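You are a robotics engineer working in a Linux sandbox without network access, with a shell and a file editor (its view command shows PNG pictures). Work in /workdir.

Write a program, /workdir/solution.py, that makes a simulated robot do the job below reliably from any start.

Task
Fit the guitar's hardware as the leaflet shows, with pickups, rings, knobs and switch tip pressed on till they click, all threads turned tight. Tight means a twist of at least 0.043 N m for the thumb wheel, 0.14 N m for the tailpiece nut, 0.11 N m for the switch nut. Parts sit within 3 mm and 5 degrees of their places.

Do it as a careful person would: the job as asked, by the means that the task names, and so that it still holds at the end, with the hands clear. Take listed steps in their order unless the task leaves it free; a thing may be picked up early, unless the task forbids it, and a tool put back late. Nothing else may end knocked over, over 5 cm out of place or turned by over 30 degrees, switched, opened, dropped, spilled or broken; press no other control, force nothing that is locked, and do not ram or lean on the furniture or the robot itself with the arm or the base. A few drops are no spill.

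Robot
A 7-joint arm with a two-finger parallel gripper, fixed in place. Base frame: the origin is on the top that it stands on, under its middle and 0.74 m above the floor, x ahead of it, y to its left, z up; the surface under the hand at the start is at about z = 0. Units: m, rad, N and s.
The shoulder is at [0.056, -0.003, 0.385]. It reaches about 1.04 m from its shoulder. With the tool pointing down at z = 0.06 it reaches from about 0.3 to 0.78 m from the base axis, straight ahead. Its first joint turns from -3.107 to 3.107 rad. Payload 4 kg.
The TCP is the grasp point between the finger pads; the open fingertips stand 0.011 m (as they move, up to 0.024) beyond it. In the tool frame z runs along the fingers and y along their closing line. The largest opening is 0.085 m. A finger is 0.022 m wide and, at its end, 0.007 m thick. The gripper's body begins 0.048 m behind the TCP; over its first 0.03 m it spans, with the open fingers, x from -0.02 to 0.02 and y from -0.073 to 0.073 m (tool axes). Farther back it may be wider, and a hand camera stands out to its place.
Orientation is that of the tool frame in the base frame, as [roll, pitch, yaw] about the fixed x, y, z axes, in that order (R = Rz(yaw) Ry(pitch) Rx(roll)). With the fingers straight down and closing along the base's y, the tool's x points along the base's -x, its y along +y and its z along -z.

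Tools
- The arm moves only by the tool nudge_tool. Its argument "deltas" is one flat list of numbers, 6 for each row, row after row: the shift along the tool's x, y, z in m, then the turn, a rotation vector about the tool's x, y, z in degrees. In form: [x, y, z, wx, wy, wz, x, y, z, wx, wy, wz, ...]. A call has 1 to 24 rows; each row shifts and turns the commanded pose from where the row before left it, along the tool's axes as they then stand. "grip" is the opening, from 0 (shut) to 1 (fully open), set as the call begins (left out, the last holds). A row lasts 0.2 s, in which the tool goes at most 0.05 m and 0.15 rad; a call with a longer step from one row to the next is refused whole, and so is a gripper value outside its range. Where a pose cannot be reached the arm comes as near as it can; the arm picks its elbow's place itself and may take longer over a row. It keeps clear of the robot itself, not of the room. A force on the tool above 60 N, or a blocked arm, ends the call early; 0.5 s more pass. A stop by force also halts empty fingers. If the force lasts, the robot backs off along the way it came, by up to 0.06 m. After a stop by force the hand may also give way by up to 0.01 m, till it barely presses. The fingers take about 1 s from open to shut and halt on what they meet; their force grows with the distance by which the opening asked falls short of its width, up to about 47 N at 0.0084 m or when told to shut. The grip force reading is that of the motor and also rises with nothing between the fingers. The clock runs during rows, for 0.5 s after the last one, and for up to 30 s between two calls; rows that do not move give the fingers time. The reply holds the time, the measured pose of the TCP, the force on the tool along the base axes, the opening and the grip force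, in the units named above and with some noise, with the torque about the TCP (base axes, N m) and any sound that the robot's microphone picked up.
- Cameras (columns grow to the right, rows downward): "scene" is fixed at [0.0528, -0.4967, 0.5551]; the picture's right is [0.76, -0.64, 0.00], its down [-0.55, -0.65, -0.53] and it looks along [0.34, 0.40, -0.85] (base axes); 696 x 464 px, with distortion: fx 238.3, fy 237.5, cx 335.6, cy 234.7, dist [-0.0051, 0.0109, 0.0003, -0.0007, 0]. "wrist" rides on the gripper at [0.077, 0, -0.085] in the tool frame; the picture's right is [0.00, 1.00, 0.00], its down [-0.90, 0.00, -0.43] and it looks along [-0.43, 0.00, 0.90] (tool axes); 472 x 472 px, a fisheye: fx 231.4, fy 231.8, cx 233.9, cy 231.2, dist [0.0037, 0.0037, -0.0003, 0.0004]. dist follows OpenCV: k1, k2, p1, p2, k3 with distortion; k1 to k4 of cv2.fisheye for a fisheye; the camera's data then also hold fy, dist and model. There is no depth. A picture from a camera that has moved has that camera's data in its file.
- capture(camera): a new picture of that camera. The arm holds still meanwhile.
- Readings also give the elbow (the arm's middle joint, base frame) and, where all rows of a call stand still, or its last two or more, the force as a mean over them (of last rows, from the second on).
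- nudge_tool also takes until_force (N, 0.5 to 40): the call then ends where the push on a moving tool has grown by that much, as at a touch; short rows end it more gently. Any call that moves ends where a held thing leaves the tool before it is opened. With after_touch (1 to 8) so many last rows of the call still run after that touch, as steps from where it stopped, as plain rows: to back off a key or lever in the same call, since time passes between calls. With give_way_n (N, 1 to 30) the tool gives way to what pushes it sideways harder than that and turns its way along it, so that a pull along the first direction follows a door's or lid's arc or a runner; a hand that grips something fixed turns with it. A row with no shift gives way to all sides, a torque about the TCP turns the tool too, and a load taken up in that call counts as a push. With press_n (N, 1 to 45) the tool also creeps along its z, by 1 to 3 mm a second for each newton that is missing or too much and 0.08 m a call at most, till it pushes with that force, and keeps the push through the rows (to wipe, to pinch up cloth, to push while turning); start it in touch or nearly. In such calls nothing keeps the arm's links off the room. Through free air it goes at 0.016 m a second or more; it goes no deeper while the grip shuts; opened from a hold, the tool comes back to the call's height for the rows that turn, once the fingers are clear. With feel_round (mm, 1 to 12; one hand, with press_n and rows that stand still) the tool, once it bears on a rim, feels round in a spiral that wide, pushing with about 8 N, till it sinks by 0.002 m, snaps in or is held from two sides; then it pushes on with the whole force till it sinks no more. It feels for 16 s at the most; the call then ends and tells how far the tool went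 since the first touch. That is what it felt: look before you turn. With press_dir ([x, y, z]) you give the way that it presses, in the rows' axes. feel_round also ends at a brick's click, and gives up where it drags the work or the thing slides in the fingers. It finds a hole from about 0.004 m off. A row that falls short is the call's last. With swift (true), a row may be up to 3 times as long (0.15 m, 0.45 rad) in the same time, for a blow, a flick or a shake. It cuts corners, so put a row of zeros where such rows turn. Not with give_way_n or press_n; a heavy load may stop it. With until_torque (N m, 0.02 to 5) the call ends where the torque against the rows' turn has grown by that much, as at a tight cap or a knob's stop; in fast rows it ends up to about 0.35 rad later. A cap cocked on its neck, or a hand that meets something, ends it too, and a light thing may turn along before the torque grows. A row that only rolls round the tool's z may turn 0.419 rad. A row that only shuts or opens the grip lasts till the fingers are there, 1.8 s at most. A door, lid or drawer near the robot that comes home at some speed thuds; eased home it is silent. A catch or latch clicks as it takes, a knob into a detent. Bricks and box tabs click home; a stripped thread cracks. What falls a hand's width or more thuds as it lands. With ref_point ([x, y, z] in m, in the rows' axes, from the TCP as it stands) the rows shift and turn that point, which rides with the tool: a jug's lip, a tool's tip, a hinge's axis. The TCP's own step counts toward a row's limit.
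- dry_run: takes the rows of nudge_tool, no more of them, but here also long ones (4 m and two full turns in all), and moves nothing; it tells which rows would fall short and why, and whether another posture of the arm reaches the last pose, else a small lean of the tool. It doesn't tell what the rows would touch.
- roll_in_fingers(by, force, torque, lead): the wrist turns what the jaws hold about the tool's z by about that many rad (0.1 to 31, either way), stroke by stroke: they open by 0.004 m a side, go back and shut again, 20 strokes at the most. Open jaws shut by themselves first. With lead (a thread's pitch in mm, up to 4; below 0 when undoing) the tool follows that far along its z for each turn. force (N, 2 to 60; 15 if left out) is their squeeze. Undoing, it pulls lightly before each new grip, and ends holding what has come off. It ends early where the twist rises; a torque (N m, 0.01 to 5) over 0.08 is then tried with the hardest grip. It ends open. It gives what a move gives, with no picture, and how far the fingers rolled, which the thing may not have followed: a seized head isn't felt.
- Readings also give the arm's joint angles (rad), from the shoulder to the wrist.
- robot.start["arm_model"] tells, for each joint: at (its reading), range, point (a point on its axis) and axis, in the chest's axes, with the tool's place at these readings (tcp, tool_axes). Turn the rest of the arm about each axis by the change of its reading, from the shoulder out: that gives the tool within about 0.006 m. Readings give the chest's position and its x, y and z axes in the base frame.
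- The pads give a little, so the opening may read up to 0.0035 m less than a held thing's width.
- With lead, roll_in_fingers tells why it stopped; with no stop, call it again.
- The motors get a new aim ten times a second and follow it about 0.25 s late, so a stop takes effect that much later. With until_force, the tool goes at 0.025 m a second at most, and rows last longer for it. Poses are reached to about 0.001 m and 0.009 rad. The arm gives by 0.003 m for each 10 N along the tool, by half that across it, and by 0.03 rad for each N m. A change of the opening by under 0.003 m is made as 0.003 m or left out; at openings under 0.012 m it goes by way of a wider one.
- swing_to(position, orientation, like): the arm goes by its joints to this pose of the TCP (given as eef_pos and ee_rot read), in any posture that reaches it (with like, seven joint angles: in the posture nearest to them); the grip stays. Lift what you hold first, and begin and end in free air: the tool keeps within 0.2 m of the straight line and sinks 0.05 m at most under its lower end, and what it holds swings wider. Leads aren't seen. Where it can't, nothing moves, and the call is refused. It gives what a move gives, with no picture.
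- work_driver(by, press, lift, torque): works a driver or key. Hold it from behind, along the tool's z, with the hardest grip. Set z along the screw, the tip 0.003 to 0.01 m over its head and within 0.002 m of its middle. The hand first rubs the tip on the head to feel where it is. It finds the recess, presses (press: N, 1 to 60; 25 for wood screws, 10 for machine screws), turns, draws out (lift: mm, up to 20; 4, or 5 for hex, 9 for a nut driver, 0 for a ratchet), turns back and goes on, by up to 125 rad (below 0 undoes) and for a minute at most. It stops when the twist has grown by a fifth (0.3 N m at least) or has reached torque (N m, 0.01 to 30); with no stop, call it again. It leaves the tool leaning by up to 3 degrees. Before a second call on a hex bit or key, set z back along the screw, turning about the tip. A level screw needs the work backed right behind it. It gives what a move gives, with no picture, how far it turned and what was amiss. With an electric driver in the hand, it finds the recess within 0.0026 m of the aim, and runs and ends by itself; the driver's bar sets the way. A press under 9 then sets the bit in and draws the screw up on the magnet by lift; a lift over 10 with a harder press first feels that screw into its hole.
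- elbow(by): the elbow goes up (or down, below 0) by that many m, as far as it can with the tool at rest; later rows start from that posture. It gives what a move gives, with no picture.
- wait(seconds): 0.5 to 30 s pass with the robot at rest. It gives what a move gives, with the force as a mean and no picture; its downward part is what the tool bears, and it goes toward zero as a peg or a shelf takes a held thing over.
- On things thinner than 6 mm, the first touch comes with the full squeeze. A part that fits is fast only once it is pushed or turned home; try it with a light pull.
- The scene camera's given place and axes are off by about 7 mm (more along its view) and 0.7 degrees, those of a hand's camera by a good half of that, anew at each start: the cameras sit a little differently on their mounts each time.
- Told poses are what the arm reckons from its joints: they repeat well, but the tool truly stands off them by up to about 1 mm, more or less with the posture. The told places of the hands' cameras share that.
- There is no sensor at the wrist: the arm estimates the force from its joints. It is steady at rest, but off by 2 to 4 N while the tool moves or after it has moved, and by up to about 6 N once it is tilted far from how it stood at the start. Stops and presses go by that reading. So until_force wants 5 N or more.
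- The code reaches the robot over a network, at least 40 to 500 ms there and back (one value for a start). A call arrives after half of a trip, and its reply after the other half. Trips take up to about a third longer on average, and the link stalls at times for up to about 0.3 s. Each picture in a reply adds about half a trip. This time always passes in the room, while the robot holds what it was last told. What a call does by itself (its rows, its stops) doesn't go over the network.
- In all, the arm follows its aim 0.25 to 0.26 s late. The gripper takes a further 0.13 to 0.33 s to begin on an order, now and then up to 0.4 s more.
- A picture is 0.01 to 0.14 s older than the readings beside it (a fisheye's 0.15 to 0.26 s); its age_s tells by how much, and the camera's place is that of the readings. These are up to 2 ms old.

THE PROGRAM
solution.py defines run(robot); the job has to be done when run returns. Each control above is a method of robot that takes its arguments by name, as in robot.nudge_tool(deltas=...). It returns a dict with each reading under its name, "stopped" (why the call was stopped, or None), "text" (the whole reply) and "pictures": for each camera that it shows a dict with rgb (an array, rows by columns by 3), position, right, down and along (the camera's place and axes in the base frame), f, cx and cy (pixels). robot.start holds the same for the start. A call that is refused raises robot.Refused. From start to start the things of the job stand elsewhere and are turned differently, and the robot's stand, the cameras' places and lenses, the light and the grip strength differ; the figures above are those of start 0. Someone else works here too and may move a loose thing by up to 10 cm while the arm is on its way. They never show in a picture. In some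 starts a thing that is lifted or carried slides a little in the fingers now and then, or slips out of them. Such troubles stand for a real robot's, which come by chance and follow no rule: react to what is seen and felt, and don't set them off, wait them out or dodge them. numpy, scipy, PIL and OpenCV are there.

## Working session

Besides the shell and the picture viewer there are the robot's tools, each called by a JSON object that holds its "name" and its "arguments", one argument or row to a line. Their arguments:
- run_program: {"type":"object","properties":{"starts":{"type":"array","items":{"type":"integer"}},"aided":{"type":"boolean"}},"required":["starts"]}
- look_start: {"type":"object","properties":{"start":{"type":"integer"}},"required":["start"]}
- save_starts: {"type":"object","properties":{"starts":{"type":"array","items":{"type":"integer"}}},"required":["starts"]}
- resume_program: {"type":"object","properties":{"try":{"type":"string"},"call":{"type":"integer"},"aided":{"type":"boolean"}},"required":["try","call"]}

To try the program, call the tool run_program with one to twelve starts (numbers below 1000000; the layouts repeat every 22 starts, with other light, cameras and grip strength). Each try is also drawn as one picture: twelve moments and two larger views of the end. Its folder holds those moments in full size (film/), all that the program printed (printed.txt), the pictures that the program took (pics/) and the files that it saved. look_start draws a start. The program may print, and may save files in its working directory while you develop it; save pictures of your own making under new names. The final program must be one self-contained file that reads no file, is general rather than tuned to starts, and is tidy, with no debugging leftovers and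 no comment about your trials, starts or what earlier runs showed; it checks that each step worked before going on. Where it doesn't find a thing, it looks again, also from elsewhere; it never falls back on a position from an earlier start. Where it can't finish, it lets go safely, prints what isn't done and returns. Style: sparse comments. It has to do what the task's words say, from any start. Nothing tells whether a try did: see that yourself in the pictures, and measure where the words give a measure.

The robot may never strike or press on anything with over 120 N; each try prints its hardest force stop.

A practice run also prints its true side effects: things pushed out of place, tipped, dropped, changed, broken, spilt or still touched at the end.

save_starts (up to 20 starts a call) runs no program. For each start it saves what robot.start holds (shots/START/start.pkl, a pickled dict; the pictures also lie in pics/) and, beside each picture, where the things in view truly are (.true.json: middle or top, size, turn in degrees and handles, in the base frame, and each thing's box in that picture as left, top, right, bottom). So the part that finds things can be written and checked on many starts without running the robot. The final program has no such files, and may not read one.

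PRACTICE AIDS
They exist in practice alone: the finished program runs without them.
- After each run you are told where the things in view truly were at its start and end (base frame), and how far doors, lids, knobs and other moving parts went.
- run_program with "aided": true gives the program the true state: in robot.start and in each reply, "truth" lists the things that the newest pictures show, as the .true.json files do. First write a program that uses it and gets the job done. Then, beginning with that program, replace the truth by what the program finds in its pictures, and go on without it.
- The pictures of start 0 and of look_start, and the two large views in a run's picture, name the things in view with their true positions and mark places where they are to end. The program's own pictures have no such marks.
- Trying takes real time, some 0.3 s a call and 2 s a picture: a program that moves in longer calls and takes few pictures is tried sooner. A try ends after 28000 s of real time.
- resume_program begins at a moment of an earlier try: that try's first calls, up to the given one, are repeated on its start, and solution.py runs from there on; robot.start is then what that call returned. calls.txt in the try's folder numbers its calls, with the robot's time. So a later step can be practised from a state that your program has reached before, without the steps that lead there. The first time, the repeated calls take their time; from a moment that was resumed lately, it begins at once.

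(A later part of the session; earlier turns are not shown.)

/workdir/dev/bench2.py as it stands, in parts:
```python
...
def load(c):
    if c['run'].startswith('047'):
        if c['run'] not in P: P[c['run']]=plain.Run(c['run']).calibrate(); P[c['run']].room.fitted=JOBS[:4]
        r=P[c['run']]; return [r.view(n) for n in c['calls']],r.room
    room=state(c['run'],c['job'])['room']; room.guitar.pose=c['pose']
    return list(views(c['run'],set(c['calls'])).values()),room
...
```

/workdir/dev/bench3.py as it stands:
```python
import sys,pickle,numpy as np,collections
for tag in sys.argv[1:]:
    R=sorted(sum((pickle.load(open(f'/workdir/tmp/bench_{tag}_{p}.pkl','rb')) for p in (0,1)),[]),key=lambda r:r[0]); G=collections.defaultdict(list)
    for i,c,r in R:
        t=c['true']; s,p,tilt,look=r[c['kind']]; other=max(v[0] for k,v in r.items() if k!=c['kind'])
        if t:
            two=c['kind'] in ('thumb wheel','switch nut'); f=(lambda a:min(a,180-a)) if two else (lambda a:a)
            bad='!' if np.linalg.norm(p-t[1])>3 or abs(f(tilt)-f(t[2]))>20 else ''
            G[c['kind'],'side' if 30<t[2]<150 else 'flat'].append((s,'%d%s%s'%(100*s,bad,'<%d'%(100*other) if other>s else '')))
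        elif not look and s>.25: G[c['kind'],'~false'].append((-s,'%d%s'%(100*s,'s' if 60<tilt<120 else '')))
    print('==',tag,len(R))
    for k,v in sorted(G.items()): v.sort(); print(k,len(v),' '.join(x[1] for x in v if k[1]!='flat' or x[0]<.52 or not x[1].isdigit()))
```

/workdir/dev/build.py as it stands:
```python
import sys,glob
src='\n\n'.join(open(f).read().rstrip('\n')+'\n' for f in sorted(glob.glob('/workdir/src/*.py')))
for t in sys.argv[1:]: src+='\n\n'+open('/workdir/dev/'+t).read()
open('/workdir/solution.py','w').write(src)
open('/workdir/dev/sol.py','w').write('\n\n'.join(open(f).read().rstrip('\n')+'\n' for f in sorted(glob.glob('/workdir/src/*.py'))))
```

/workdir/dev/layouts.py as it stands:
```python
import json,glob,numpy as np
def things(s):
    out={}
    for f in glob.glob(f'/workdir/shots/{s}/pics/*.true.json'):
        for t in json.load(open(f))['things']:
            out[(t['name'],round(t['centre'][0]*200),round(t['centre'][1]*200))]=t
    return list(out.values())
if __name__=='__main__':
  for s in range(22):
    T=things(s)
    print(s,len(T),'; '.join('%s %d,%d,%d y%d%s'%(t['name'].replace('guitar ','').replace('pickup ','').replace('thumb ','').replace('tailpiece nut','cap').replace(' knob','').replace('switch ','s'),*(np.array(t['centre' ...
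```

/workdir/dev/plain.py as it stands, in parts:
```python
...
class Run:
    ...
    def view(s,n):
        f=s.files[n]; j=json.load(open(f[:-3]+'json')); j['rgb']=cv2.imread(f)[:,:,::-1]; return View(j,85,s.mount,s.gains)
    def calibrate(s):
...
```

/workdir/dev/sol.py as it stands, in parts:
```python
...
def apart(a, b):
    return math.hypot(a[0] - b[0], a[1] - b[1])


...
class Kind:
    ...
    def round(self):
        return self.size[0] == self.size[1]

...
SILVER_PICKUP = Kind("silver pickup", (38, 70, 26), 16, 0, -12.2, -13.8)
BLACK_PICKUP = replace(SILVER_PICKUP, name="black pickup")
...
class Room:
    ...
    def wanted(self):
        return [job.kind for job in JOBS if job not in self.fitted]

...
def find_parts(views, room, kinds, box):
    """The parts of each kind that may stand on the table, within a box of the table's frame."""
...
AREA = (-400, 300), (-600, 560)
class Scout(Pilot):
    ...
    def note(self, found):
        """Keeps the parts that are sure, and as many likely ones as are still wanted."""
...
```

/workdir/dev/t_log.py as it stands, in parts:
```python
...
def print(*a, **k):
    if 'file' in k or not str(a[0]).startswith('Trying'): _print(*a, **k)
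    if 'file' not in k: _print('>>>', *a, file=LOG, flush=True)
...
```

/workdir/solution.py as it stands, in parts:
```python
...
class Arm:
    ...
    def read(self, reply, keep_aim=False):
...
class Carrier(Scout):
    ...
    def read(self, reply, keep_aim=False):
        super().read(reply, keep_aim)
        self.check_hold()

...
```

```bash
cd /workdir; sed -n 1,300p src/j_fitter.py
```

```text
LEANS = both_ways(0.04, 0.1, 0.18, 0.27, 0.36, 0.45)
STEEP_LEANS = [0.55, -0.55, 0.65, -0.65, 0.75, -0.75, -0.87, -1.0]
REST = -0.012  # the guitar's turn while it is worked on
TURNS = -np.arange(0.06, 0.28, 0.03), np.arange(0.12, 0.28, 0.03)
Take = namedtuple("Take", "pose grasp opening lift shift")


class Carrier(Scout):
    """Takes parts, sets them down, and turns the guitar where its neck covers them."""

    held = grasp = None

    def read(self, reply, keep_aim=False):
        super().read(reply, keep_aim)
        self.check_hold()

    def holds(self, width, slack=0.0):
        return self.squeeze > 5 and -4.5 - slack < self.opening - width < 2.5 + slack

    def check_hold(self):
        if self.held and not self.holds(self.grasp.width, 0 if self.held.upright else 2):
            self.astray = replace(self.held, centre=self.tcp + self.axes @ self.grasp.offset,
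                                  axes=self.axes @ self.grasp.turn, tumbled=True)
            self.held = self.load = None
            raise Trouble(f"the {self.astray.kind.name} left the fingers")

    def takes(self, part, odd=False, without=None):
        """Ways to take a part with their costs, one for each way that it can sit in the fingers."""
        kind, solids = part.kind, self.room.solids(without or part)
        heights = sorted({kind.hold, max(kind.hold, 1.5)}) if part.upright else [1.5]
        for extra, ways, point, width, gripped in handles(part, odd):
            lift, shift = way_out(gripped, solids)
            if shift is None:
                continue
            for lean in LEANS + (STEEP_LEANS if odd or not part.upright else []):
                for height, spare in product(heights, (11, 6)):
                    opening = min(85, 2 * part.extent(ways[0]) + spare)
                    poses = [grip_pose(point, pointing(bearing(way) - PI / 2, lean), width, part.bottom + height)
                             for way in ways]
                    cost, pose = self.easiest(poses, opening, solids)
                    if pose is not None:
                        cost += extra + (spare < 11) + np.linalg.norm(shift) / 12
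                        yield cost, Take(pose, Grasp.of(gripped, *pose, width), opening, lift, shift)
                        break

    def seating(self, job, grasp):
        """The cost of bringing a part in this grasp to its place, and the tool's pose there or None."""
        kind = job.kind
        yaws = np.arange(24) * PI / 12 if kind.round else (PI / 2, -PI / 2)
        poses = [grasp.pose(seated(job, self.room.guitar, kind.engaged, yaw)) for yaw in yaws]
        poses = [pose for pose in poses if abs(pose[1][2, 1]) < 0.05 and pose[1][2, 2] < -0.6]
        return self.easiest(poses, grasp.width + 6, self.room.solids())

    def direct_take(self, part, job):
        """The best way to take the part that also suits its place, or None."""
        best = math.inf, None
        if part.upright or (part.kind.round and part.on_side and part.kind is not CAP):
            for cost, take in self.takes(part):
                if cost < best[0]:
                    best = min(best, (cost + self.seating(job, take.grasp)[0], take), key=first)
        return best[1]

    def any_take(self, part, without=None):
        """The best way to take the part so as to set it down again, or None."""
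        return min(((cost + set_downs(part.kind, take.grasp)[0][0], take)
                    for cost, take in self.takes(part, True, without)), key=first, default=(0, None))[1]

    def pick(self, part, take):
        tcp, axes = take.pose
        over = tcp + (2 * part.extent(UP) + 5) * UP
        self.travel(over, axes, take.opening)
        self.settle(over, axes)
        self.room.loose.remove(part)
        self.astray, unladen = part, self.force[2]
        self.shunned.append(take.pose)
        if not self.lower(tcp[2] + 2, 3) and self.tcp[2] > tcp[2] + 3:
            raise Trouble(f"the fingers did not pass the {part.kind.name}")
        self.settle(tcp, axes)
        self.grip(take.grasp.width - part.kind.squeeze)
        if not self.holds(take.grasp.width, 0 if part.upright else 2):
            raise Trouble(f"the fingers missed the {part.kind.name}")
        self.held, self.grasp, self.astray = part, take.grasp, None
        self.load = np.c_[Part(part.kind, *take.grasp[:2]).corners(), np.full(27, 2)]
        self.move(self.aim[0] + take.lift * UP, step=6)
        if self.force[2] < unladen - 10:
            self.move(tcp, step=3)
            self.release()
            self.astray = part
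            raise Trouble(f"the {part.kind.name} did not come free")
        if take.shift.any() and not self.move(self.aim[0] + take.shift, step=4, until_force=10):
            raise Trouble(f"something is in the {part.kind.name}'s way")
        self.shunned.pop()

    def release(self, spare=6):
        self.held = self.load = None
        self.grip(self.grasp.width + spare)
        self.lift(35)

    def free_spots(self, solids):
        """Places on the bare table with room round them, the handiest first."""
        (left, right), (front, back) = AREA
        spots = vec(*(self.room.place(x, y) for x, y in
                      product(range(left + 50, right - 50, 20), range(front + 50, back - 50, 20))))
        room = gaps(spots, solids).min(1) - max(self.held.kind.size) / 2
        radius = np.linalg.norm((spots - self.chain.shoulder)[:, :2], axis=1)
        cost = np.abs(radius - 450) + np.maximum(0, 250 - spots[:, 0]) * (spots[:, 1] > 0)
        cost += 0.5 * np.linalg.norm(spots - self.tcp, axis=1) - 4 * np.minimum(room, 60)
        return spots[np.argsort(cost)][room[np.argsort(cost)] > 22]

    def put_down(self, job=None):
        """Sets the held part on the table as upright as it can, if possible where it suits the job."""
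        kind, solids, home = self.held.kind, self.room.solids(), self.room.turned(0)
        spots, options = self.free_spots(np.vstack([solids, home.neck()]))[:60:10], []
        for _, lean, height in set_downs(kind, self.grasp):
            for spot, turn in product(spots, both_ways(0.5, 1, 1.5, 2, 2.5)):
                part = Part(kind, spot + height * UP, pointing(self.inward(spot) + turn, lean) @ self.grasp.turn)
                cost, pose = self.easiest([self.grasp.pose(part)], self.grasp.width + 10, solids, 6)
                if pose is not None:
                    options.append((cost, pose, replace(part.settled(0), tumbled=self.held.tumbled or part.tilt > 0.1)))
            if options:
                break
        else:
            raise Trouble(f"there is no room to set the {kind.name} down")
        options.sort(key=first)
        suitable = (option for option in options if job and self.direct_take(option[2], job))
        _, (tcp, axes), part = next(suitable, options[0])
        self.travel(tcp + 25 * UP, axes)
        self.lower(tcp[2] - 0.5)
        self.room.loose.append(part)
        self.release(10)

    def push_neck(self, turn, pull):
        """Eases the neck aside, and draws it along, with a finger on either side of it."""
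        guitar, neck = self.room.guitar, self.room.neck()
        pivot, shift = guitar.place(0, PIVOT), -pull * heading(guitar.pose[2] + PI / 2)
        solids = np.array([solid for solid in self.room.solids() if tuple(solid) not in neck[:-1]])

        def turned(point, axes):
            return pivot + shift + spin(turn) @ (point - pivot), spin(turn) @ axes

        # A grip near the body takes it along most, which undoes its drift to one side.
        drift = unplaced(self.room.frame, pivot)[0] - 4
        for y in (-220, -270, -320, -370, -420)[::1 if drift * turn < 0 else -1]:
            poses = [grip_pose(guitar.place(0, y, 48), pointing(guitar.pose[2] + side, lean), 56, 36)
                     for side, lean in product((PI / 2, -PI / 2), both_ways(0.1))]
            _, pose = self.easiest([pose for pose in poses if self.easiest([turned(*pose)], 66, solids)[1]], 66, solids)
            if pose is not None:
                break
        else:
            raise Trouble("the neck is out of reach")
        self.travel(pose[0] + 35 * UP, pose[1], 66)
        if self.lower(pose[0][2], 4):
            self.grip(38)
            self.move(*turned(*pose), step=3, rest=2, slack=30)
            self.aim = self.tcp, self.axes
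            self.grip(66)
            guitar.pose = vec(*turned(guitar.place(0, 0), UP)[0][:2], guitar.pose[2] + turn)
        self.lift(50)
        self.register()

    def turn_guitar(self, turn=REST):
        """Turns the guitar by this much from how it lay at first, and draws it back if it has slid lengthwise."""
        guitar, frame = self.room.guitar, self.room.frame
        for _ in range(5):
            lack = wrap(frame[2] + turn - guitar.pose[2])
            slid = unplaced(frame, guitar.place(0, PIVOT))[1] - PIVOT
            pull = slid if abs(slid) > 25 else 0
            if abs(lack) < 0.015 and not pull:
                return
            self.push_neck(np.clip(lack + math.copysign(0.012, lack), -0.4, 0.4), pull)

    def free_turns(self, turns):
        """Those of the turns to one side that the things round the guitar leave room for."""
        least = np.minimum(self.room.turned(REST).leeway() - 1, 5)
        return list(takewhile(lambda turn: (self.room.turned(turn).leeway() > least).all(), turns))

    def uncover(self, part):
        """Turns the guitar just so far that the fingers can get at a part beside it. Returns whether it did."""
        room, best = self.room, (math.inf, None)
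        if part.bottom > 20:
            return False
        for turn in [REST] + self.free_turns(TURNS[0]) + self.free_turns(TURNS[1]):
            self.room = room.turned(turn)
            cost = min((cost for cost, _ in self.takes(part, True)), default=math.inf)
            best = min(best, (cost + 8 * abs(turn), turn), key=first)
        self.room = room
        if best[1] is None or abs(room.frame[2] + best[1] - room.guitar.pose[2]) < 0.02:
            return False
        self.turn_guitar(best[1])
        return True

    def slides(self, part):
        """The level shifts that a part has room for, those that end with most room round it first."""
        solids, top, solid = self.room.solids(part), part.centre[2] + part.extent(UP), vec(*part.solid())
        walls = solids[(solids[:, 7] > part.bottom + 2) & (solids[:, 6] < top)]
        outline, options = placed(solid, polygon(*2 * solid[3:5], top)), []
        for distance, side in product((8, 16, 28, 45, 70), np.arange(16) * PI / 8):
            shift = distance * heading(side)
            room = [gaps(outline + share * shift, walls).min() for share in np.linspace(0, 1, 10)]
            if min(room) > min(room[0], 1) - 0.5:
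                around = np.sort(gaps((part.centre + shift)[None], solids[solids[:, 7] > part.bottom + 5])[0])
                options.append((distance / 10 - np.minimum(around[:3], 45) @ [1, 0.5, 0.25], shift))
        return [shift for _, shift in sorted(options, key=first)]

    def way_to_drag(self, part):
        """A pose with the shut fingertips on the part, and a shift after which it can be taken; or None."""
        solids, top = self.room.solids(part), part.centre[2] + part.extent(UP)
        inset = 0.95 if part.kind is RING else 0.55
        spots = [at_height(part.centre + inset * (corner - part.centre), top)
                 for corner in part.corners() if corner[2] > top - 2.5]
        poses = [(spot - axes @ vec(PAD * np.sign(lean), 0, overhang(0)), axes)
                 for spot, lean in product(spots, both_ways(0.18, 0.4, -0.65))
                 for axes in (pointing(self.room.guitar.pose[2] + yaw, lean) for yaw in np.arange(8) * PI / 4)]

        def is_free(tcp, axes):
            return self.effort(tcp, axes) < math.inf and clearance(solids, tcp, axes, 0) > 1.5

        poses = [pose for pose in poses if is_free(*pose)]
        for shift in self.slides(part)[:30]:
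            _, pose = self.easiest([(tcp, axes) for tcp, axes in poses
                                    if all(is_free(tcp + share * shift, axes) for share in (1, 0.6, 0.3))], 0, solids)
            if pose is not None and self.any_take(replace(part, centre=part.centre + shift), part):
                return *pose, shift
        return None

    def drag(self, part):
        """Slides a part into the open. Returns whether it tried."""
        way = self.way_to_drag(part)
        if way:
            tcp, axes, shift = way
            self.travel(tcp + 20 * UP, axes, 0)
            self.settle(tcp + 20 * UP, axes)
            self.shunned.append((tcp, axes))
            if not self.lower(tcp[2] - 4) and self.tcp[2] < tcp[2] + 3:
                self.send(self.rows(self.tcp + shift, self.axes, 3.5)[0], press_n=8, press_dir=(-self.axes[2]).tolist())
                part.centre = part.centre + shift
            self.lift(40)
        return bool(way)

    def candidates(self, kind, passed):
        """Yields the parts of a kind that were not passed over, and looks farther afield when there is none."""
        for shift, turns, thorough in ((None, (), False), (80, (), False), (0, TURNS[0][:5], False),
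                                       (80, TURNS[1][:3], False), (40, (), True), (40, TURNS[0][:5], True)):
            if shift is not None:
                self.turn_guitar([REST, *self.free_turns(turns)][-1])
                self.room.loose = [part for part in self.room.loose if part not in passed]
                self.survey(shift, kind if thorough or kind in self.fallen else None)
            for _ in range(10):
                if self.astray:
                    self.search()
                parts = [part for part in self.room.loose if part.kind is kind and part not in passed]
                if not parts:
                    break
                yield min(parts, key=lambda part: (part.tumbled and part.bottom < 30, apart(part.centre, self.tcp)))

    def fetch(self, job):
        passed = []
        for part in self.candidates(job.kind, passed):
            if self.any_take(part) is None:
                self.uncover(part)
            part = self.inspect(part)
            if part is None:
                continue
            failures = sum(apart(tcp, part.centre) < 15 + part.kind.size[1] / 2 for tcp, _ in self.shunned)
            if failures % 3 == 2 and self.drag(part):
                continue
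            take = self.direct_take(part, job)
            if take:
                return self.pick(part, take)
            take = self.any_take(part)
            if take:
                self.pick(part, take)
                self.put_down(job)
                self.turn_guitar()
            elif not (self.uncover(part) or self.drag(part)):
                passed.append(part)
        raise Impasse(f"no {job.kind.name} could be taken")


class Fitter(Carrier):
    """Fits the parts in the leaflet's order."""

    placed = None  # the part that is thought to lie on the job's place

    def put_on(self, job):
        kind = job.kind
        _, pose = self.seating(job, self.grasp)
        if pose is None:
            raise Trouble(f"the {kind.name}'s place is out of reach")
        (tcp, axes), solids = pose, self.room.solids()
        zero = tcp[2] - kind.engaged
        goal = next((height for height in np.arange(kind.rest, kind.engaged, 0.5) if
                     clearance(solids, at_height(tcp, zero + height), axes, self.grasp.width + 6) > 1), kind.engaged)
        self.placed, self.clicked = self.held, False
        self.travel(at_height(tcp, zero + 42), axes)
        over = zero + (30 if kind is PLATE else kind.catch + 3)
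        if self.lower(over, 4):
            self.settle(at_height(tcp, over), axes)
        for reach in (3, 6, None):
            self.lower(zero + goal - (1.5 if goal == kind.rest else 0))
```

```bash
cd /workdir; sed -n 301,520p src/j_fitter.py
```

```text
            if self.tcp[2] < zero + goal + 1.3 or reach is None:
                break
            self.push(8, feel_round=reach)
        if self.tcp[2] > zero + kind.engaged + (3 if kind.thread else 1.3):
            raise Trouble(f"the {kind.name} did not go on")
        self.release()

    def touch(self, job, height):
        """Feels for the job's part from over this height. Returns that of its underside, or None."""
        kind = job.kind
        top = self.room.guitar.place(job.x, job.y, TOP + kind.home + kind.size[2])
        yaws = np.arange(24) * PI / 12 if kind.round else (PI / 2, -PI / 2) + (0, PI) * (kind is not RING)
        poses = [(top - axes @ vec(PAD * np.sign(lean), 0, overhang(kind.straddle)), axes)
                 for lean in LEANS for axes in (pointing(self.room.guitar.pose[2] + yaw, lean) for yaw in yaws)]
        _, pose = self.easiest(poses, kind.straddle, self.room.solids(), 0.5)
        if pose is None:
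            raise Trouble(f"the {kind.name}'s place is out of reach")
        (tcp, axes), zero = pose, pose[0][2] - kind.home
        self.travel(at_height(tcp, zero + max(height + 12, 32 - kind.size[2])), axes, kind.straddle)
        if self.lower(zero + height + 4, 4):
            self.settle(at_height(tcp, zero + height + 4), axes)
            self.lower(tcp[2] - 4.5)
        return self.tcp[2] - zero if self.tcp[2] > tcp[2] - 2.7 else None

    def press(self):
        """Presses on from a touch until the part clicks."""
        for force in (15, 25, 35, 45):
            if not self.clicked:
                self.push(force)
        for _ in range(3):
            if not self.clicked and self.force[2] < 53:
                self.send([[*(-self.axes[2] / 1000), 0, 0, 0], self.STILL])

    def reach_nut(self, job, yaws, leans):
        """Sets the open fingers round a nut at the first yaw, leaning so that they can pass all of them."""
        nut, solids = seated(job, self.room.guitar, job.kind.home), self.room.solids()
        width = job.kind.size[0]
        for lean in leans:
            poses = [grip_pose(nut.centre, pointing(self.inward(nut.centre) + yaw, lean), width,
                               nut.bottom + job.kind.hold) for yaw in yaws]
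            if all(self.easiest([pose], width + 9, solids)[1] for pose in poses):
                tcp, axes = poses[0]
                self.travel(tcp + 30 * UP, axes, width + 9)
                if not self.lower(tcp[2] + 2, 4):
                    raise Trouble(f"the fingers did not pass the {job.kind.name}")
                return self.settle(tcp, axes)
        raise Trouble(f"the {job.kind.name} is out of reach")

    def run_down(self, job, angle):
        """Turns a nut in strokes round its own axis, which also a leaning hand can do."""
        width, stroke, rows = job.kind.size[0], 2.1, 15
        self.reach_nut(job, (stroke / 2, 0, -stroke / 2), (0, 0.18, 0.27, 0.36))
        centre = seated(job, self.room.guitar, job.kind.home).centre
        point = (self.axes.T @ (centre - self.tcp) / 1000).tolist()
        turn = np.degrees(-self.axes[2] * stroke / rows)
        start = self.tcp, self.axes
        for _ in range(math.ceil(angle / stroke)):
            self.send([self.STILL] + [[0, 0, 0, *turn]] * rows, grip=(width - 9) / 85, ref_point=point)
            if self.stopped or not self.holds(width):
                raise Trouble(f"the {job.kind.name} could not be turned")
            self.send([self.STILL] + [[0, 0, 0, *-turn]] * rows, grip=(width + 9) / 85, ref_point=point)
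            if not self.is_at(*start, 2.5):
                raise Trouble("the hand lost its place")
        self.lift(30)

    def screw(self, job, height):
        """Turns a nut until it sinks no more. Returns its height."""
        kind = job.kind
        for _ in range(6):
            self.lift(10)
            before = height
            self.run_down(job, max(6, kind.thread * (height - kind.home) / (kind.rest - kind.home)))
            height = self.touch(job, before)
            if height is None or before - height < 0.35:
                break
        return height

    def tighten(self, job):
        """Turns a nut that is down until the wrist feels its twist. Returns whether it did."""
        for yaw in (0, 0.5, -0.4, 0.9, 0.25, -0.8):
            self.lift(10)
            self.reach_nut(job, (yaw, yaw - 0.5), (0, 0.04, 0.1, 0.18, 0.27, 0.36))
            self.call("roll_in_fingers", by=0.5, torque=job.kind.twist, lead=0.8)
            tight = "twist" in self.text
            self.grip(job.kind.size[0] + 9)
            if tight:
                return True
        return False

    def fasten(self, job):
        """Makes a part that was put on fast, and checks that it is home."""
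        kind = job.kind
        self.astray = replace(seated(job, self.room.guitar, kind.rest), tumbled=True)
        height = self.touch(job, kind.catch)
        if height is not None and kind.rest + 1.5 < height < kind.catch + 3 and not kind.thread:
            self.push(12)
            self.lift(10)
            height = self.touch(job, height)
        if height is None or height > kind.rest + 3 or (kind.lies and not (self.sees(job) or self.sees(job, True))):
            self.lift(30)
            if self.check_guitar(job):
                self.placed = None
                if height is not None and height > kind.rest + 3:
                    self.room.loose.append(replace(seated(job, self.room.guitar, height), score=0.3, tumbled=True))
            raise Trouble(f"the {kind.name} is not on its place")
        if kind.thread:
            height = self.screw(job, height)
        elif kind.clicks:
            self.press()
            self.lift(20)
            height = self.touch(job, height)
        if height is None or abs(height - kind.home) > 1.8 or (kind.clicks and not self.clicked):
            raise Trouble(f"the {kind.name} is not home")
        if kind.thread and not self.tighten(job):
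            if kind.two_faced and self.placed.tumbled:
                self.take_off(job)
            raise Trouble(f"the {kind.name} is not tight")
        self.astray = None
        self.lift(30)

    def take_off(self, job):
        """Takes off a nut that fell and now finds no thread, as it is on upside down."""
        nut = seated(job, self.room.guitar, job.kind.home)
        nut.axes, nut.tumbled = nut.axes @ FLIP, True
        self.room.loose.append(nut)
        self.placed = self.astray = None
        take = self.any_take(nut)
        if take:
            self.pick(nut, take)

    def doubt_place(self, job):
        """Looks whether a part that may be on the job's place is clearly somewhere else."""
        known, seat = list(self.room.loose), seated(job, self.room.guitar, job.kind.rest)
        self.search()
        for part in distinct(self.room.loose, known):
            distance, skew = apart(part.centre, seat.centre), abs(part.axes[:, 0] @ seat.axes[:, 1])
            if part.score > 0.42 and not (distance < 3 and part.upright and (part.kind.round or skew < 0.06)):
                self.placed = None
            elif distance < 60:
                self.room.loose.remove(part)

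    def fit(self, job):
        self.check_guitar(job)
        if self.placed and self.astray:
            self.doubt_place(job)
        if self.placed is None:
            self.fetch(job)
            self.put_on(job)
            self.check_guitar(job)
        self.turn_guitar()
        self.fasten(job)
        self.placed = None
        self.room.fitted.append(job)
        self.note([])
        self.room.guitar.cavities = [y for y in self.room.guitar.cavities if (0, y) != job[1:]]

    def review(self, done):
        """Strikes off and returns a job whose part nothing holds down and is not plainly on its place, if any."""
        room = self.room
        self.check_guitar(done)
        self.turn_guitar()
        for job, holder in zip(JOBS, JOBS[1:]):
            pinned = holder.kind.thread and holder in room.fitted
            if job.kind.lies and job in room.fitted and not pinned and not self.sees(job):
                room.fitted.remove(job)
                self.placed = seated(job, room.guitar, job.kind.home)
                return job
        return None

    def free_hand(self):
        if not self.held:
            self.grip(self.opening + 8)
        self.lift(40)
        if self.held:
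            self.placed = None
            self.put_down()

    def insist(self, step, *arguments):
        """Does a step, and after a trouble frees the hand and does it again."""
        for attempt in range(10):
            try:
                if attempt:
                    self.free_hand()
                return step(*arguments)
            except Impasse:
                raise
            except Trouble as trouble:
                print(f"Trying again: {trouble}")
        raise Impasse("a step failed every time")

    def work(self):
        self.insist(self.calibrate)
        self.insist(self.survey)
        for job in JOBS:
            self.insist(self.fit, job)
            doubted = self.insist(self.review, job)
            if doubted:
                self.insist(self.fit, doubted)

    def withdraw(self):
        self.free_hand()
        if self.room.guitar:
            self.turn_guitar()
        self.travel(at_height(self.chain.shoulder + 270 * heading(-0.7), 340), pointing(PI - 0.7), 85)


def run(robot):
    fitter = Fitter(robot)
    for step in (fitter.work, lambda: fitter.insist(fitter.withdraw)):
        try:
            step()
        except Trouble as trouble:
            print(f"Stopped: {trouble}")
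    missing = [job.kind.name for job in JOBS if job not in fitter.room.fitted]
    print(f"Not done: {', '.join(missing)}" if missing else "All the hardware is fitted.")
```

```bash
cd /workdir; awk 'length>120{print FILENAME": "FNR}' src/*.py; cat dev/plain.py; cat dev/bench.sh; sed -n 1,40p dev/reg_plan.py | cut -c1-200; ls runs | tail -12
```

```text
"""views and a calibrated room from a run without logs"""
import sys,glob,json,pickle; sys.path.insert(0,'/workdir/dev')
from ds import *
import sol
np.set_printoptions(suppress=True,precision=1,linewidth=200)
class Run:
    def __init__(s,run):
        s.d=glob.glob('/workdir/runs/%s'%run)[0]
        s.calls=[(int(a[0]),float(a[1]),a[3]) for a in map(str.split,open(s.d+'/calls.txt')) if a and a[0].isdigit()]
        s.caps=[(n,t) for n,t,k in s.calls if k=='capture']
        fs=sorted((f for f in glob.glob(s.d+'/pics/*_wrist.png') if not f.endswith('/000_wrist.png')),key=lambda f:int(f.split('/')[-1].split('_')[0]))
        assert len(fs)==len(s.caps),(len(fs),len(s.caps))
        s.files=dict(zip([n for n,_ in s.caps],fs)); s.time=dict(s.caps); s.mount=np.zeros(6); s.gains=np.ones(3); s.ns=list(s.files)
    def cam(s,n):
        j=json.load(open(s.files[n][:-3]+'json')); return np.array(j['position'])*1000,np.array(j['along'])
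    def view(s,n):
        f=s.files[n]; j=json.load(open(f[:-3]+'json')); j['rgb']=cv2.imread(f)[:,:,::-1]; return View(j,85,s.mount,s.gains)
    def calibrate(s):
        V=[s.view(n) for n in s.ns[:3]]; s.gains=white_balance(V); V=[s.view(n) for n in s.ns[:3]]
        pose=spot_guitar(V); g=Guitar(pose); k=3
        while abs(s.cam(s.ns[k])[0][2]-310)>3: k+=1
        close=[s.view(n) for n in s.ns[3:k]]; g.fit(close,s.mount,(16,8,4,2)); V=[s.view(n) for n in s.ns[:3]]; g.trace_edge(close+V)
        class R:
            class Refused(Exception): pass
        r=R(); r.start=pickle.load(open('/workdir/shots/%d/start.pkl'%(int(s.d.split('start')[-1])%22),'rb'))
        f=s.f=Fitter(r); room=s.room=f.room; room.guitar=g; room.frame=g.pose
        room.walls=[prism(room.place(0,AREA[1][0]-530),pose[2],(3000,1000),2000)]
        m=k
        while min(abs(s.cam(s.ns[m])[0][2]-z) for z in (310,170))<3: m+=1
        s.survey=s.ns[k:m]; S=[s.view(n) for n in s.survey]; room.stand_ups=find_stand_ups(S,room.frame)
        room.rail=best_first(find_parts(S,room,[RAIL],AREA))[0]
        return s
    def story(s,a=0,b=1e9):
        """groups of captures with the point that they look at"""
        last=0; out=[]
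        for n in s.ns:
            if a<=n<=b:
                p,al=s.cam(n); between=[k for m,_,k in s.calls if last<m<n]
                out.append((n,s.time[n],p,len(between),between.count('roll_in_fingers')))
            last=n
        return out
    def crop(s,ns,point,name,half=45,zoom=3):
        ims=[]
        for n in ns:
            v=s.view(n); x,y=v.pixels(np.array(point,float)).round().astype(int).clip(0,471); im=np.pad(v.rgb,((half,half),(half,half),(0,0)))[y:y+2*half,x:x+2*half]
            im=np.ascontiguousarray(cv2.resize(im,None,fx=zoom,fy=zoom,interpolation=cv2.INTER_CUBIC).clip(0,255).astype(np.uint8)); cv2.putText(im,str(n),(3,16),0,.55,(255,255,0),1); ims.append(im)
        while len(ims)>5 and len(ims)%5: ims.append(0*ims[0])
        cv2.imwrite('/workdir/tmp/'+name,np.vstack([np.hstack(ims[i:i+5]) for i in range(0,len(ims),5)])[:,:,::-1])
cd /workdir; export OMP_NUM_THREADS=1 OPENBLAS_NUM_THREADS=1
python dev/bench2.py $1 0 & python dev/bench2.py $1 1; wait; python dev/bench3.py $1
"""planning-only regression over the layouts"""
import sys,time; sys.path.insert(0,'/workdir/dev')
from rv import *
from layouts import things
import sol
ref=fitter('026_start2',0).room
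class R: 
    class Refused(Exception): pass
class Fake(Fitter):
    def __init__(s,n):
        r=R(); r.start=pickle.load(open(f'/workdir/shots/{n}/start.pkl','rb')); super().__init__(r); s.out=[]
        T=things(n); room=s.room
        plate=[t for t in T if t['name']=='switch plate'][0]
        yaw=PI/4 if n==20 else 0.
        pose=vec(412,20,yaw) if n==20 else vec(303,round((plate['centre'][1]*1000+256-21)/50)*50+21,0)
        room.guitar=Guitar(pose); room.frame=pose
        room.walls=[prism(room.place(0,AREA[1][0]-530),pose[2],(3000,1000),2000)]
        room.stand_ups=[(*placed(pose,unplaced(ref.frame,vec(a[0],a[1],0)))[:2],a[2]+yaw,*a[3:]) for a in ref.stand_ups]
        room.rail=Part(RAIL,room.place(-135,-231,4),spin(yaw)); k=0
        for t in T:
            if t['name'] not in NAMES: continue
            p=true_part(t)
            if t['tilt']>5:
                off=unplaced(pose,p.centre); side=bearing(vec(off[0]+135,wrap(off[1]+206,50),0))+yaw
                p.axes=rotation(np.radians(t['tilt'])*heading(side+PI/2)) if p.kind is not TIP else spin(np.radians(t['yaw']))@rotation([0,PI/2,0])
            if p.kind is SILVER_PICKUP:
                if k: p.kind=BLACK_PICKUP
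                k+=1
            room.loose.append(p)
    def go(s,tcp,axes):
        s.tcp,s.axes=np.array(tcp),axes; s.aim=s.tcp,axes; q=s.chain.posture(tcp,axes)
        if q is not None: s.joints=q
    def move(s,tcp,axes=None,**k): s.go(tcp,s.aim[1] if axes is None else axes); return True
    def swing(s,tcp,axes,j): s.go(tcp,axes)
    def settle(s,tcp,axes): s.go(tcp,axes)
    def lift(s,h): s.go(s.tcp+h*UP,s.axes)
    def grip(s,w): s.opening=max(w,s.want or 0); s.squeeze=30
    want=None
    def look(s): 
        v=R(); v.place=s.tcp+s.axes@CAMERA; return v
046_start86
046_start9
047_start100
047_start102
047_start104
047_start108
047_start88
047_start90
047_start92
047_start94
047_start96
047_start98
```

```bash
cd /workdir; python dev/build.py; cat > tmp/r50.py <<'EOF'
import sys,time; sys.path.insert(0,'/workdir/dev')
from plain import *
from layouts import things
for run in sys.argv[1:]:
    r=Run(run).calibrate(); S=[r.view(n) for n in r.survey]; f=r.f; room=r.room
    kinds=dict.fromkeys(BLACK_PICKUP if k is SILVER_PICKUP else k for k in room.wanted())
    f.note(find_parts(S,room,kinds,AREA))
    T=things(int(run.split('start')[-1])%22)
    out=[]
    for t in T:
        if t['name']=='tailpiece nut':
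            c=np.array(t['centre'])*1000
            near=[(p.kind.name,round(float(p.score),2),round(apart(p.centre,c),1)) for p in room.loose if apart(p.centre,c)<15]
            out.append(near)
    from collections import Counter
    miss=Counter(k.name for k in room.wanted())-Counter(p.kind.name for p in room.loose)
    print(run,out,'missing',dict(miss),'n',len(room.loose),flush=True)
EOF
export OMP_NUM_THREADS=1 OPENBLAS_NUM_THREADS=1
(python tmp/r50.py 047_start88 047_start90 047_start92 047_start94 047_start96 > tmp/a.txt 2>&1 & python tmp/r50.py 047_start98 047_start100 047_start102 047_start104 047_start108 > tmp/b.txt 2>&1; wait); cat tmp/a.txt tmp/b.txt
```

```text
047_start88 [[('tailpiece nut', 0.41, 0.8)], [('tailpiece nut', 0.33, 0.9)]] missing {} n 17
047_start90 [[('tailpiece nut', 0.5, 0.3)], [('tailpiece nut', 0.48, 0.5)]] missing {} n 17
047_start92 [[('tailpiece nut', 0.48, 0.4)], [('tailpiece nut', 0.47, 1.0)]] missing {} n 17
047_start94 [[('tailpiece nut', 0.43, 1.1)], [('tailpiece nut', 0.31, 2.8)]] missing {'black knob': 1} n 16
047_start96 [[('tailpiece nut', 0.47, 1.0)], [('tailpiece nut', 0.43, 1.3)]] missing {} n 17
047_start98 [[('tailpiece nut', 0.39, 0.8)], [('tailpiece nut', 0.46, 0.9)]] missing {} n 17
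047_start100 [[('tailpiece nut', 0.39, 1.5)], [('tailpiece nut', 0.51, 1.0)]] missing {} n 17
047_start102 [[('tailpiece nut', 0.41, 0.3)]] missing {} n 17
047_start104 [[('tailpiece nut', 0.45, 0.9)]] missing {'tailpiece nut': 1} n 16
047_start108 [[('tailpiece nut', 0.4, 1.7)], [('tailpiece nut', 0.47, 1.6)]] missing {'black knob': 1} n 16
```

```bash
cd /workdir; sed 's/^for run in sys.argv/LOOKS[CAP]=Look(CHROME, (50, 255), [(0.2, 0), (0.8, 8), (2.7, 11.5)], (), holes(6.5))\nfor run in sys.argv/' tmp/r50.py > tmp/r51.py
export OMP_NUM_THREADS=1 OPENBLAS_NUM_THREADS=1
(python tmp/r51.py 047_start88 047_start90 047_start92 047_start94 047_start96 > tmp/a.txt 2>&1 & python tmp/r51.py 047_start98 047_start100 047_start102 047_start104 047_start108 > tmp/b.txt 2>&1; wait); cat tmp/a.txt tmp/b.txt; cat tmp/r38.py | head -40; ls -t tmp | head -20
```

```text
047_start88 [[('tailpiece nut', 0.36, 1.2)], [('tailpiece nut', 0.32, 0.9)]] missing {} n 17
047_start90 [[('tailpiece nut', 0.45, 0.5)], [('tailpiece nut', 0.42, 1.1)]] missing {} n 17
047_start92 [[('tailpiece nut', 0.44, 0.2)], [('tailpiece nut', 0.43, 1.1)]] missing {} n 17
047_start94 [[('tailpiece nut', 0.46, 1.4)], [('tailpiece nut', 0.27, 2.4)]] missing {'black knob': 1} n 16
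047_start96 [[('tailpiece nut', 0.43, 1.2)], [('tailpiece nut', 0.42, 1.4)]] missing {} n 17
047_start98 [[('tailpiece nut', 0.33, 0.9)], [('tailpiece nut', 0.44, 0.9)]] missing {} n 17
047_start100 [[('tailpiece nut', 0.37, 1.2)], [('tailpiece nut', 0.45, 0.9)]] missing {} n 17
047_start102 [[('tailpiece nut', 0.38, 0.4)]] missing {} n 17
047_start104 [[('tailpiece nut', 0.42, 0.7)]] missing {'tailpiece nut': 1} n 16
047_start108 [[('tailpiece nut', 0.39, 1.7)], [('tailpiece nut', 0.42, 2.1)]] missing {'black knob': 1} n 16
import sys,pickle,numpy as np
np.set_printoptions(precision=1,suppress=True)
R=sorted(sum((pickle.load(open(f'/workdir/tmp/bench_{sys.argv[1]}_{p}.pkl','rb')) for p in (0,1)),[]),key=lambda r:r[0])
for i,c,r in R:
    t=c['true']
    if t and len(r)==3:
        s=r[t[0]][0]; o=max((v[0],k) for k,v in r.items() if k!=t[0])
        if o[0]>s/1.3 or (t[0]=='tailpiece nut' and 30<t[2]<150): print(c['run'],c['n'],t[0],t[2],'*'*c['tum'],'%.2f t%.0f'%(s,r[t[0]][2]),r[t[0]][1]-t[1],'| %.2f %s t%.0f'%(*o,r[o[1]][2]), 'z %.0f'%t[1][2])
a.txt
b.txt
r51.py
r50.py
r41.py
a.png
r40.py
r39.py
r38.py
bench_p1_1.pkl
bench_p1_0.pkl
r37.py
bench_r1_1.pkl
bench_r1_0.pkl
bench_k6_1.pkl
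bench_k6_0.pkl
bench_k3_1.pkl
bench_k3_0.pkl
r36.py
r35.py
```

```bash
cd /workdir; cat > tmp/r52.py <<'EOF'
import sys,pickle,numpy as np
np.set_printoptions(precision=1,suppress=True)
for tag in sys.argv[1:]:
    R=sorted(sum((pickle.load(open(f'/workdir/tmp/bench_{tag}_{p}.pkl','rb')) for p in (0,1)),[]),key=lambda r:r[0])
    by={}
    for i,c,r in R:
        t=c['true']
        if t and t[0] in r and t[2]<5:
            v=r[t[0]]; by.setdefault(t[0],[]).append((v[0],np.hypot(*(v[1]-t[1])[:2]),v[2],max([w[0] for k,w in r.items() if k!=t[0]] or [0])/max(v[0],1e-3)))
    print(tag)
    for k,v in by.items():
        v=np.array(v); print('  ',k,len(v),'score min/med %.2f %.2f'%(v[:,0].min(),np.median(v[:,0])),'err med/max %.1f %.1f'%(np.median(v[:,1]),v[:,1].max()),'tilt max %.0f'%v[:,2].max(),'rival max %.2f'%v[:,3].max())
EOF
ls tmp/bench_*_0.pkl -t | head -20; python tmp/r52.py p1 r1; cat dev/bench2.py | cut -c1-220
```

```text
tmp/bench_p1_0.pkl
tmp/bench_r1_0.pkl
tmp/bench_k6_0.pkl
tmp/bench_k3_0.pkl
tmp/bench_base_0.pkl
p1
   tailpiece nut 21 score min/med 0.33 0.43 err med/max 0.7 1.9 tilt max 0 rival max 0.93
   switch nut 7 score min/med 0.58 0.63 err med/max 0.9 1.2 tilt max 0 rival max 0.73
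   gold knob 6 score min/med 0.45 0.59 err med/max 0.8 1.1 tilt max 0 rival max 0.53
   black knob 14 score min/med 0.21 0.61 err med/max 0.7 1.4 tilt max 0 rival max 0.95
   thumb wheel 4 score min/med 0.54 0.63 err med/max 0.6 0.7 tilt max 0 rival max 0.55
r1
   tailpiece nut 21 score min/med 0.36 0.44 err med/max 0.6 1.9 tilt max 0 rival max 0.97
   switch nut 7 score min/med 0.58 0.63 err med/max 0.9 1.2 tilt max 0 rival max 0.73
   gold knob 6 score min/med 0.47 0.60 err med/max 0.7 1.1 tilt max 0 rival max 0.54
   black knob 14 score min/med 0.21 0.61 err med/max 0.7 1.4 tilt max 0 rival max 0.79
   thumb wheel 4 score min/med 0.57 0.63 err med/max 0.6 0.7 tilt max 0 rival max 0.62
"""python bench2.py TAG PART  -> tmp/bench_TAG_PART.pkl"""
import sys; sys.path.insert(0,'/workdir/dev')
from rv import *
import plain,time,os
KN={k.name:k for k in LOOKS}
def cases():
    B=pickle.load(open('/workdir/tmp/bench.pkl','rb')); rng=np.random.default_rng(0); out=[]
    for c in B:
        t=c['true']; grey=c['kind'] in ('tailpiece nut','switch nut','black knob')
        p=(.5 if grey else .2)*(1 if c['tum'] else .4) if not t else 1 if 30<t[2]<160 else (1 if grey else .1) if t[2]>=160 else (.35 if grey else .12)*(1 if c['tum'] else .5)
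        if rng.random()<p: out.append(c)
    for ns in ([753,758,763,768],[799,804,809,814],[831,836,841,846],[863,868,873,878],[895,900,905,910],[1720,1725,1730,1735],[1787,1792,1797,1802]):
        out.append(dict(run='047_start98',n=ns[0],kind='tailpiece nut',p=vec(43,-457,9),tilt=0,tum=True,calls=ns,true=('tailpiece nut',vec(44.5,-457.6,10),90)))
    return out
P={}
def load(c):
    if c['run'].startswith('047'):
        if c['run'] not in P: P[c['run']]=plain.Run(c['run']).calibrate(); P[c['run']].room.fitted=JOBS[:4]
        r=P[c['run']]; return [r.view(n) for n in c['calls']],r.room
    room=state(c['run'],c['job'])['room']; room.guitar.pose=c['pose']
    return list(views(c['run'],set(c['calls'])).values()),room
def guess(c): return Part(KN[c['kind']],c['p'],rotation([0,np.radians(c['tilt']),0]),1,c['tum'])
if __name__=='__main__':
    tag,part=sys.argv[1],int(sys.argv[2]); res=[]
    for i,c in list(enumerate(cases()))[part::2]:
        V,room=load(c); V=[blanked(v,room.fitted_parts(),room.screens()) for v in V]
        kinds=(WHEEL,GOLD_KNOB) if c['kind'] in ('thumb wheel','gold knob') else (CAP,SWITCH_NUT,BLACK_KNOB); R={}
        for k in kinds:
            p=recognise(replace(guess(c),kind=k),V,room); R[k.name]=(p.score,p.centre,np.degrees(p.tilt),room.is_lookalike(p))
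        res.append((i,c,R))
    pickle.dump(res,open(f'/workdir/tmp/bench_{tag}_{part}.pkl','wb'))
```

```bash
cd /workdir; export OMP_NUM_THREADS=1 OPENBLAS_NUM_THREADS=1; (timeout 500 python dev/reg_plan.py 1 3 5 > tmp/a.txt 2>&1 & timeout 500 python dev/fuzz.py 77 25 > tmp/b.txt 2>&1; wait); cut -c1-260 tmp/a.txt | tail -20; cut -c1-200 tmp/b.txt | tail -30
```

```text
1 46s black knob: turn-6
3 42s thumb wheel: down(0) | silver pickup: pick(l15 sh0 w70) down(0) | pickup ring: turn-11
5 16s black pickup: pick(l37 sh12 w38) down(0)
ok   seed 77 layout 1 job 13 gold knob [-111. -159.   20.] t90 5s drag([28.0, 0.0] 1s) down(0)
21 21
```

```bash
cd /workdir; python dev/build.py; python -c "import ast;ast.parse(open('solution.py').read());print('ok')"; tail -15 solution.py; rm -rf tmp/src_048; cp -r src tmp/src_048; cp solution.py tmp/solution_048.py; ls runs | tail -3; pgrep -af python | head
```

```text
ok
        self.free_hand()
        if self.room.guitar:
            self.turn_guitar()
        self.travel(at_height(self.chain.shoulder + 270 * heading(-0.7), 340), pointing(PI - 0.7), 85)


def run(robot):
    fitter = Fitter(robot)
    for step in (fitter.work, lambda: fitter.insist(fitter.withdraw)):
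        try:
            step()
        except Trouble as trouble:
            print(f"Stopped: {trouble}")
    missing = [job.kind.name for job in JOBS if job not in fitter.room.fitted]
    print(f"Not done: {', '.join(missing)}" if missing else "All the hardware is fitted.")
047_start94
047_start96
047_start98
```

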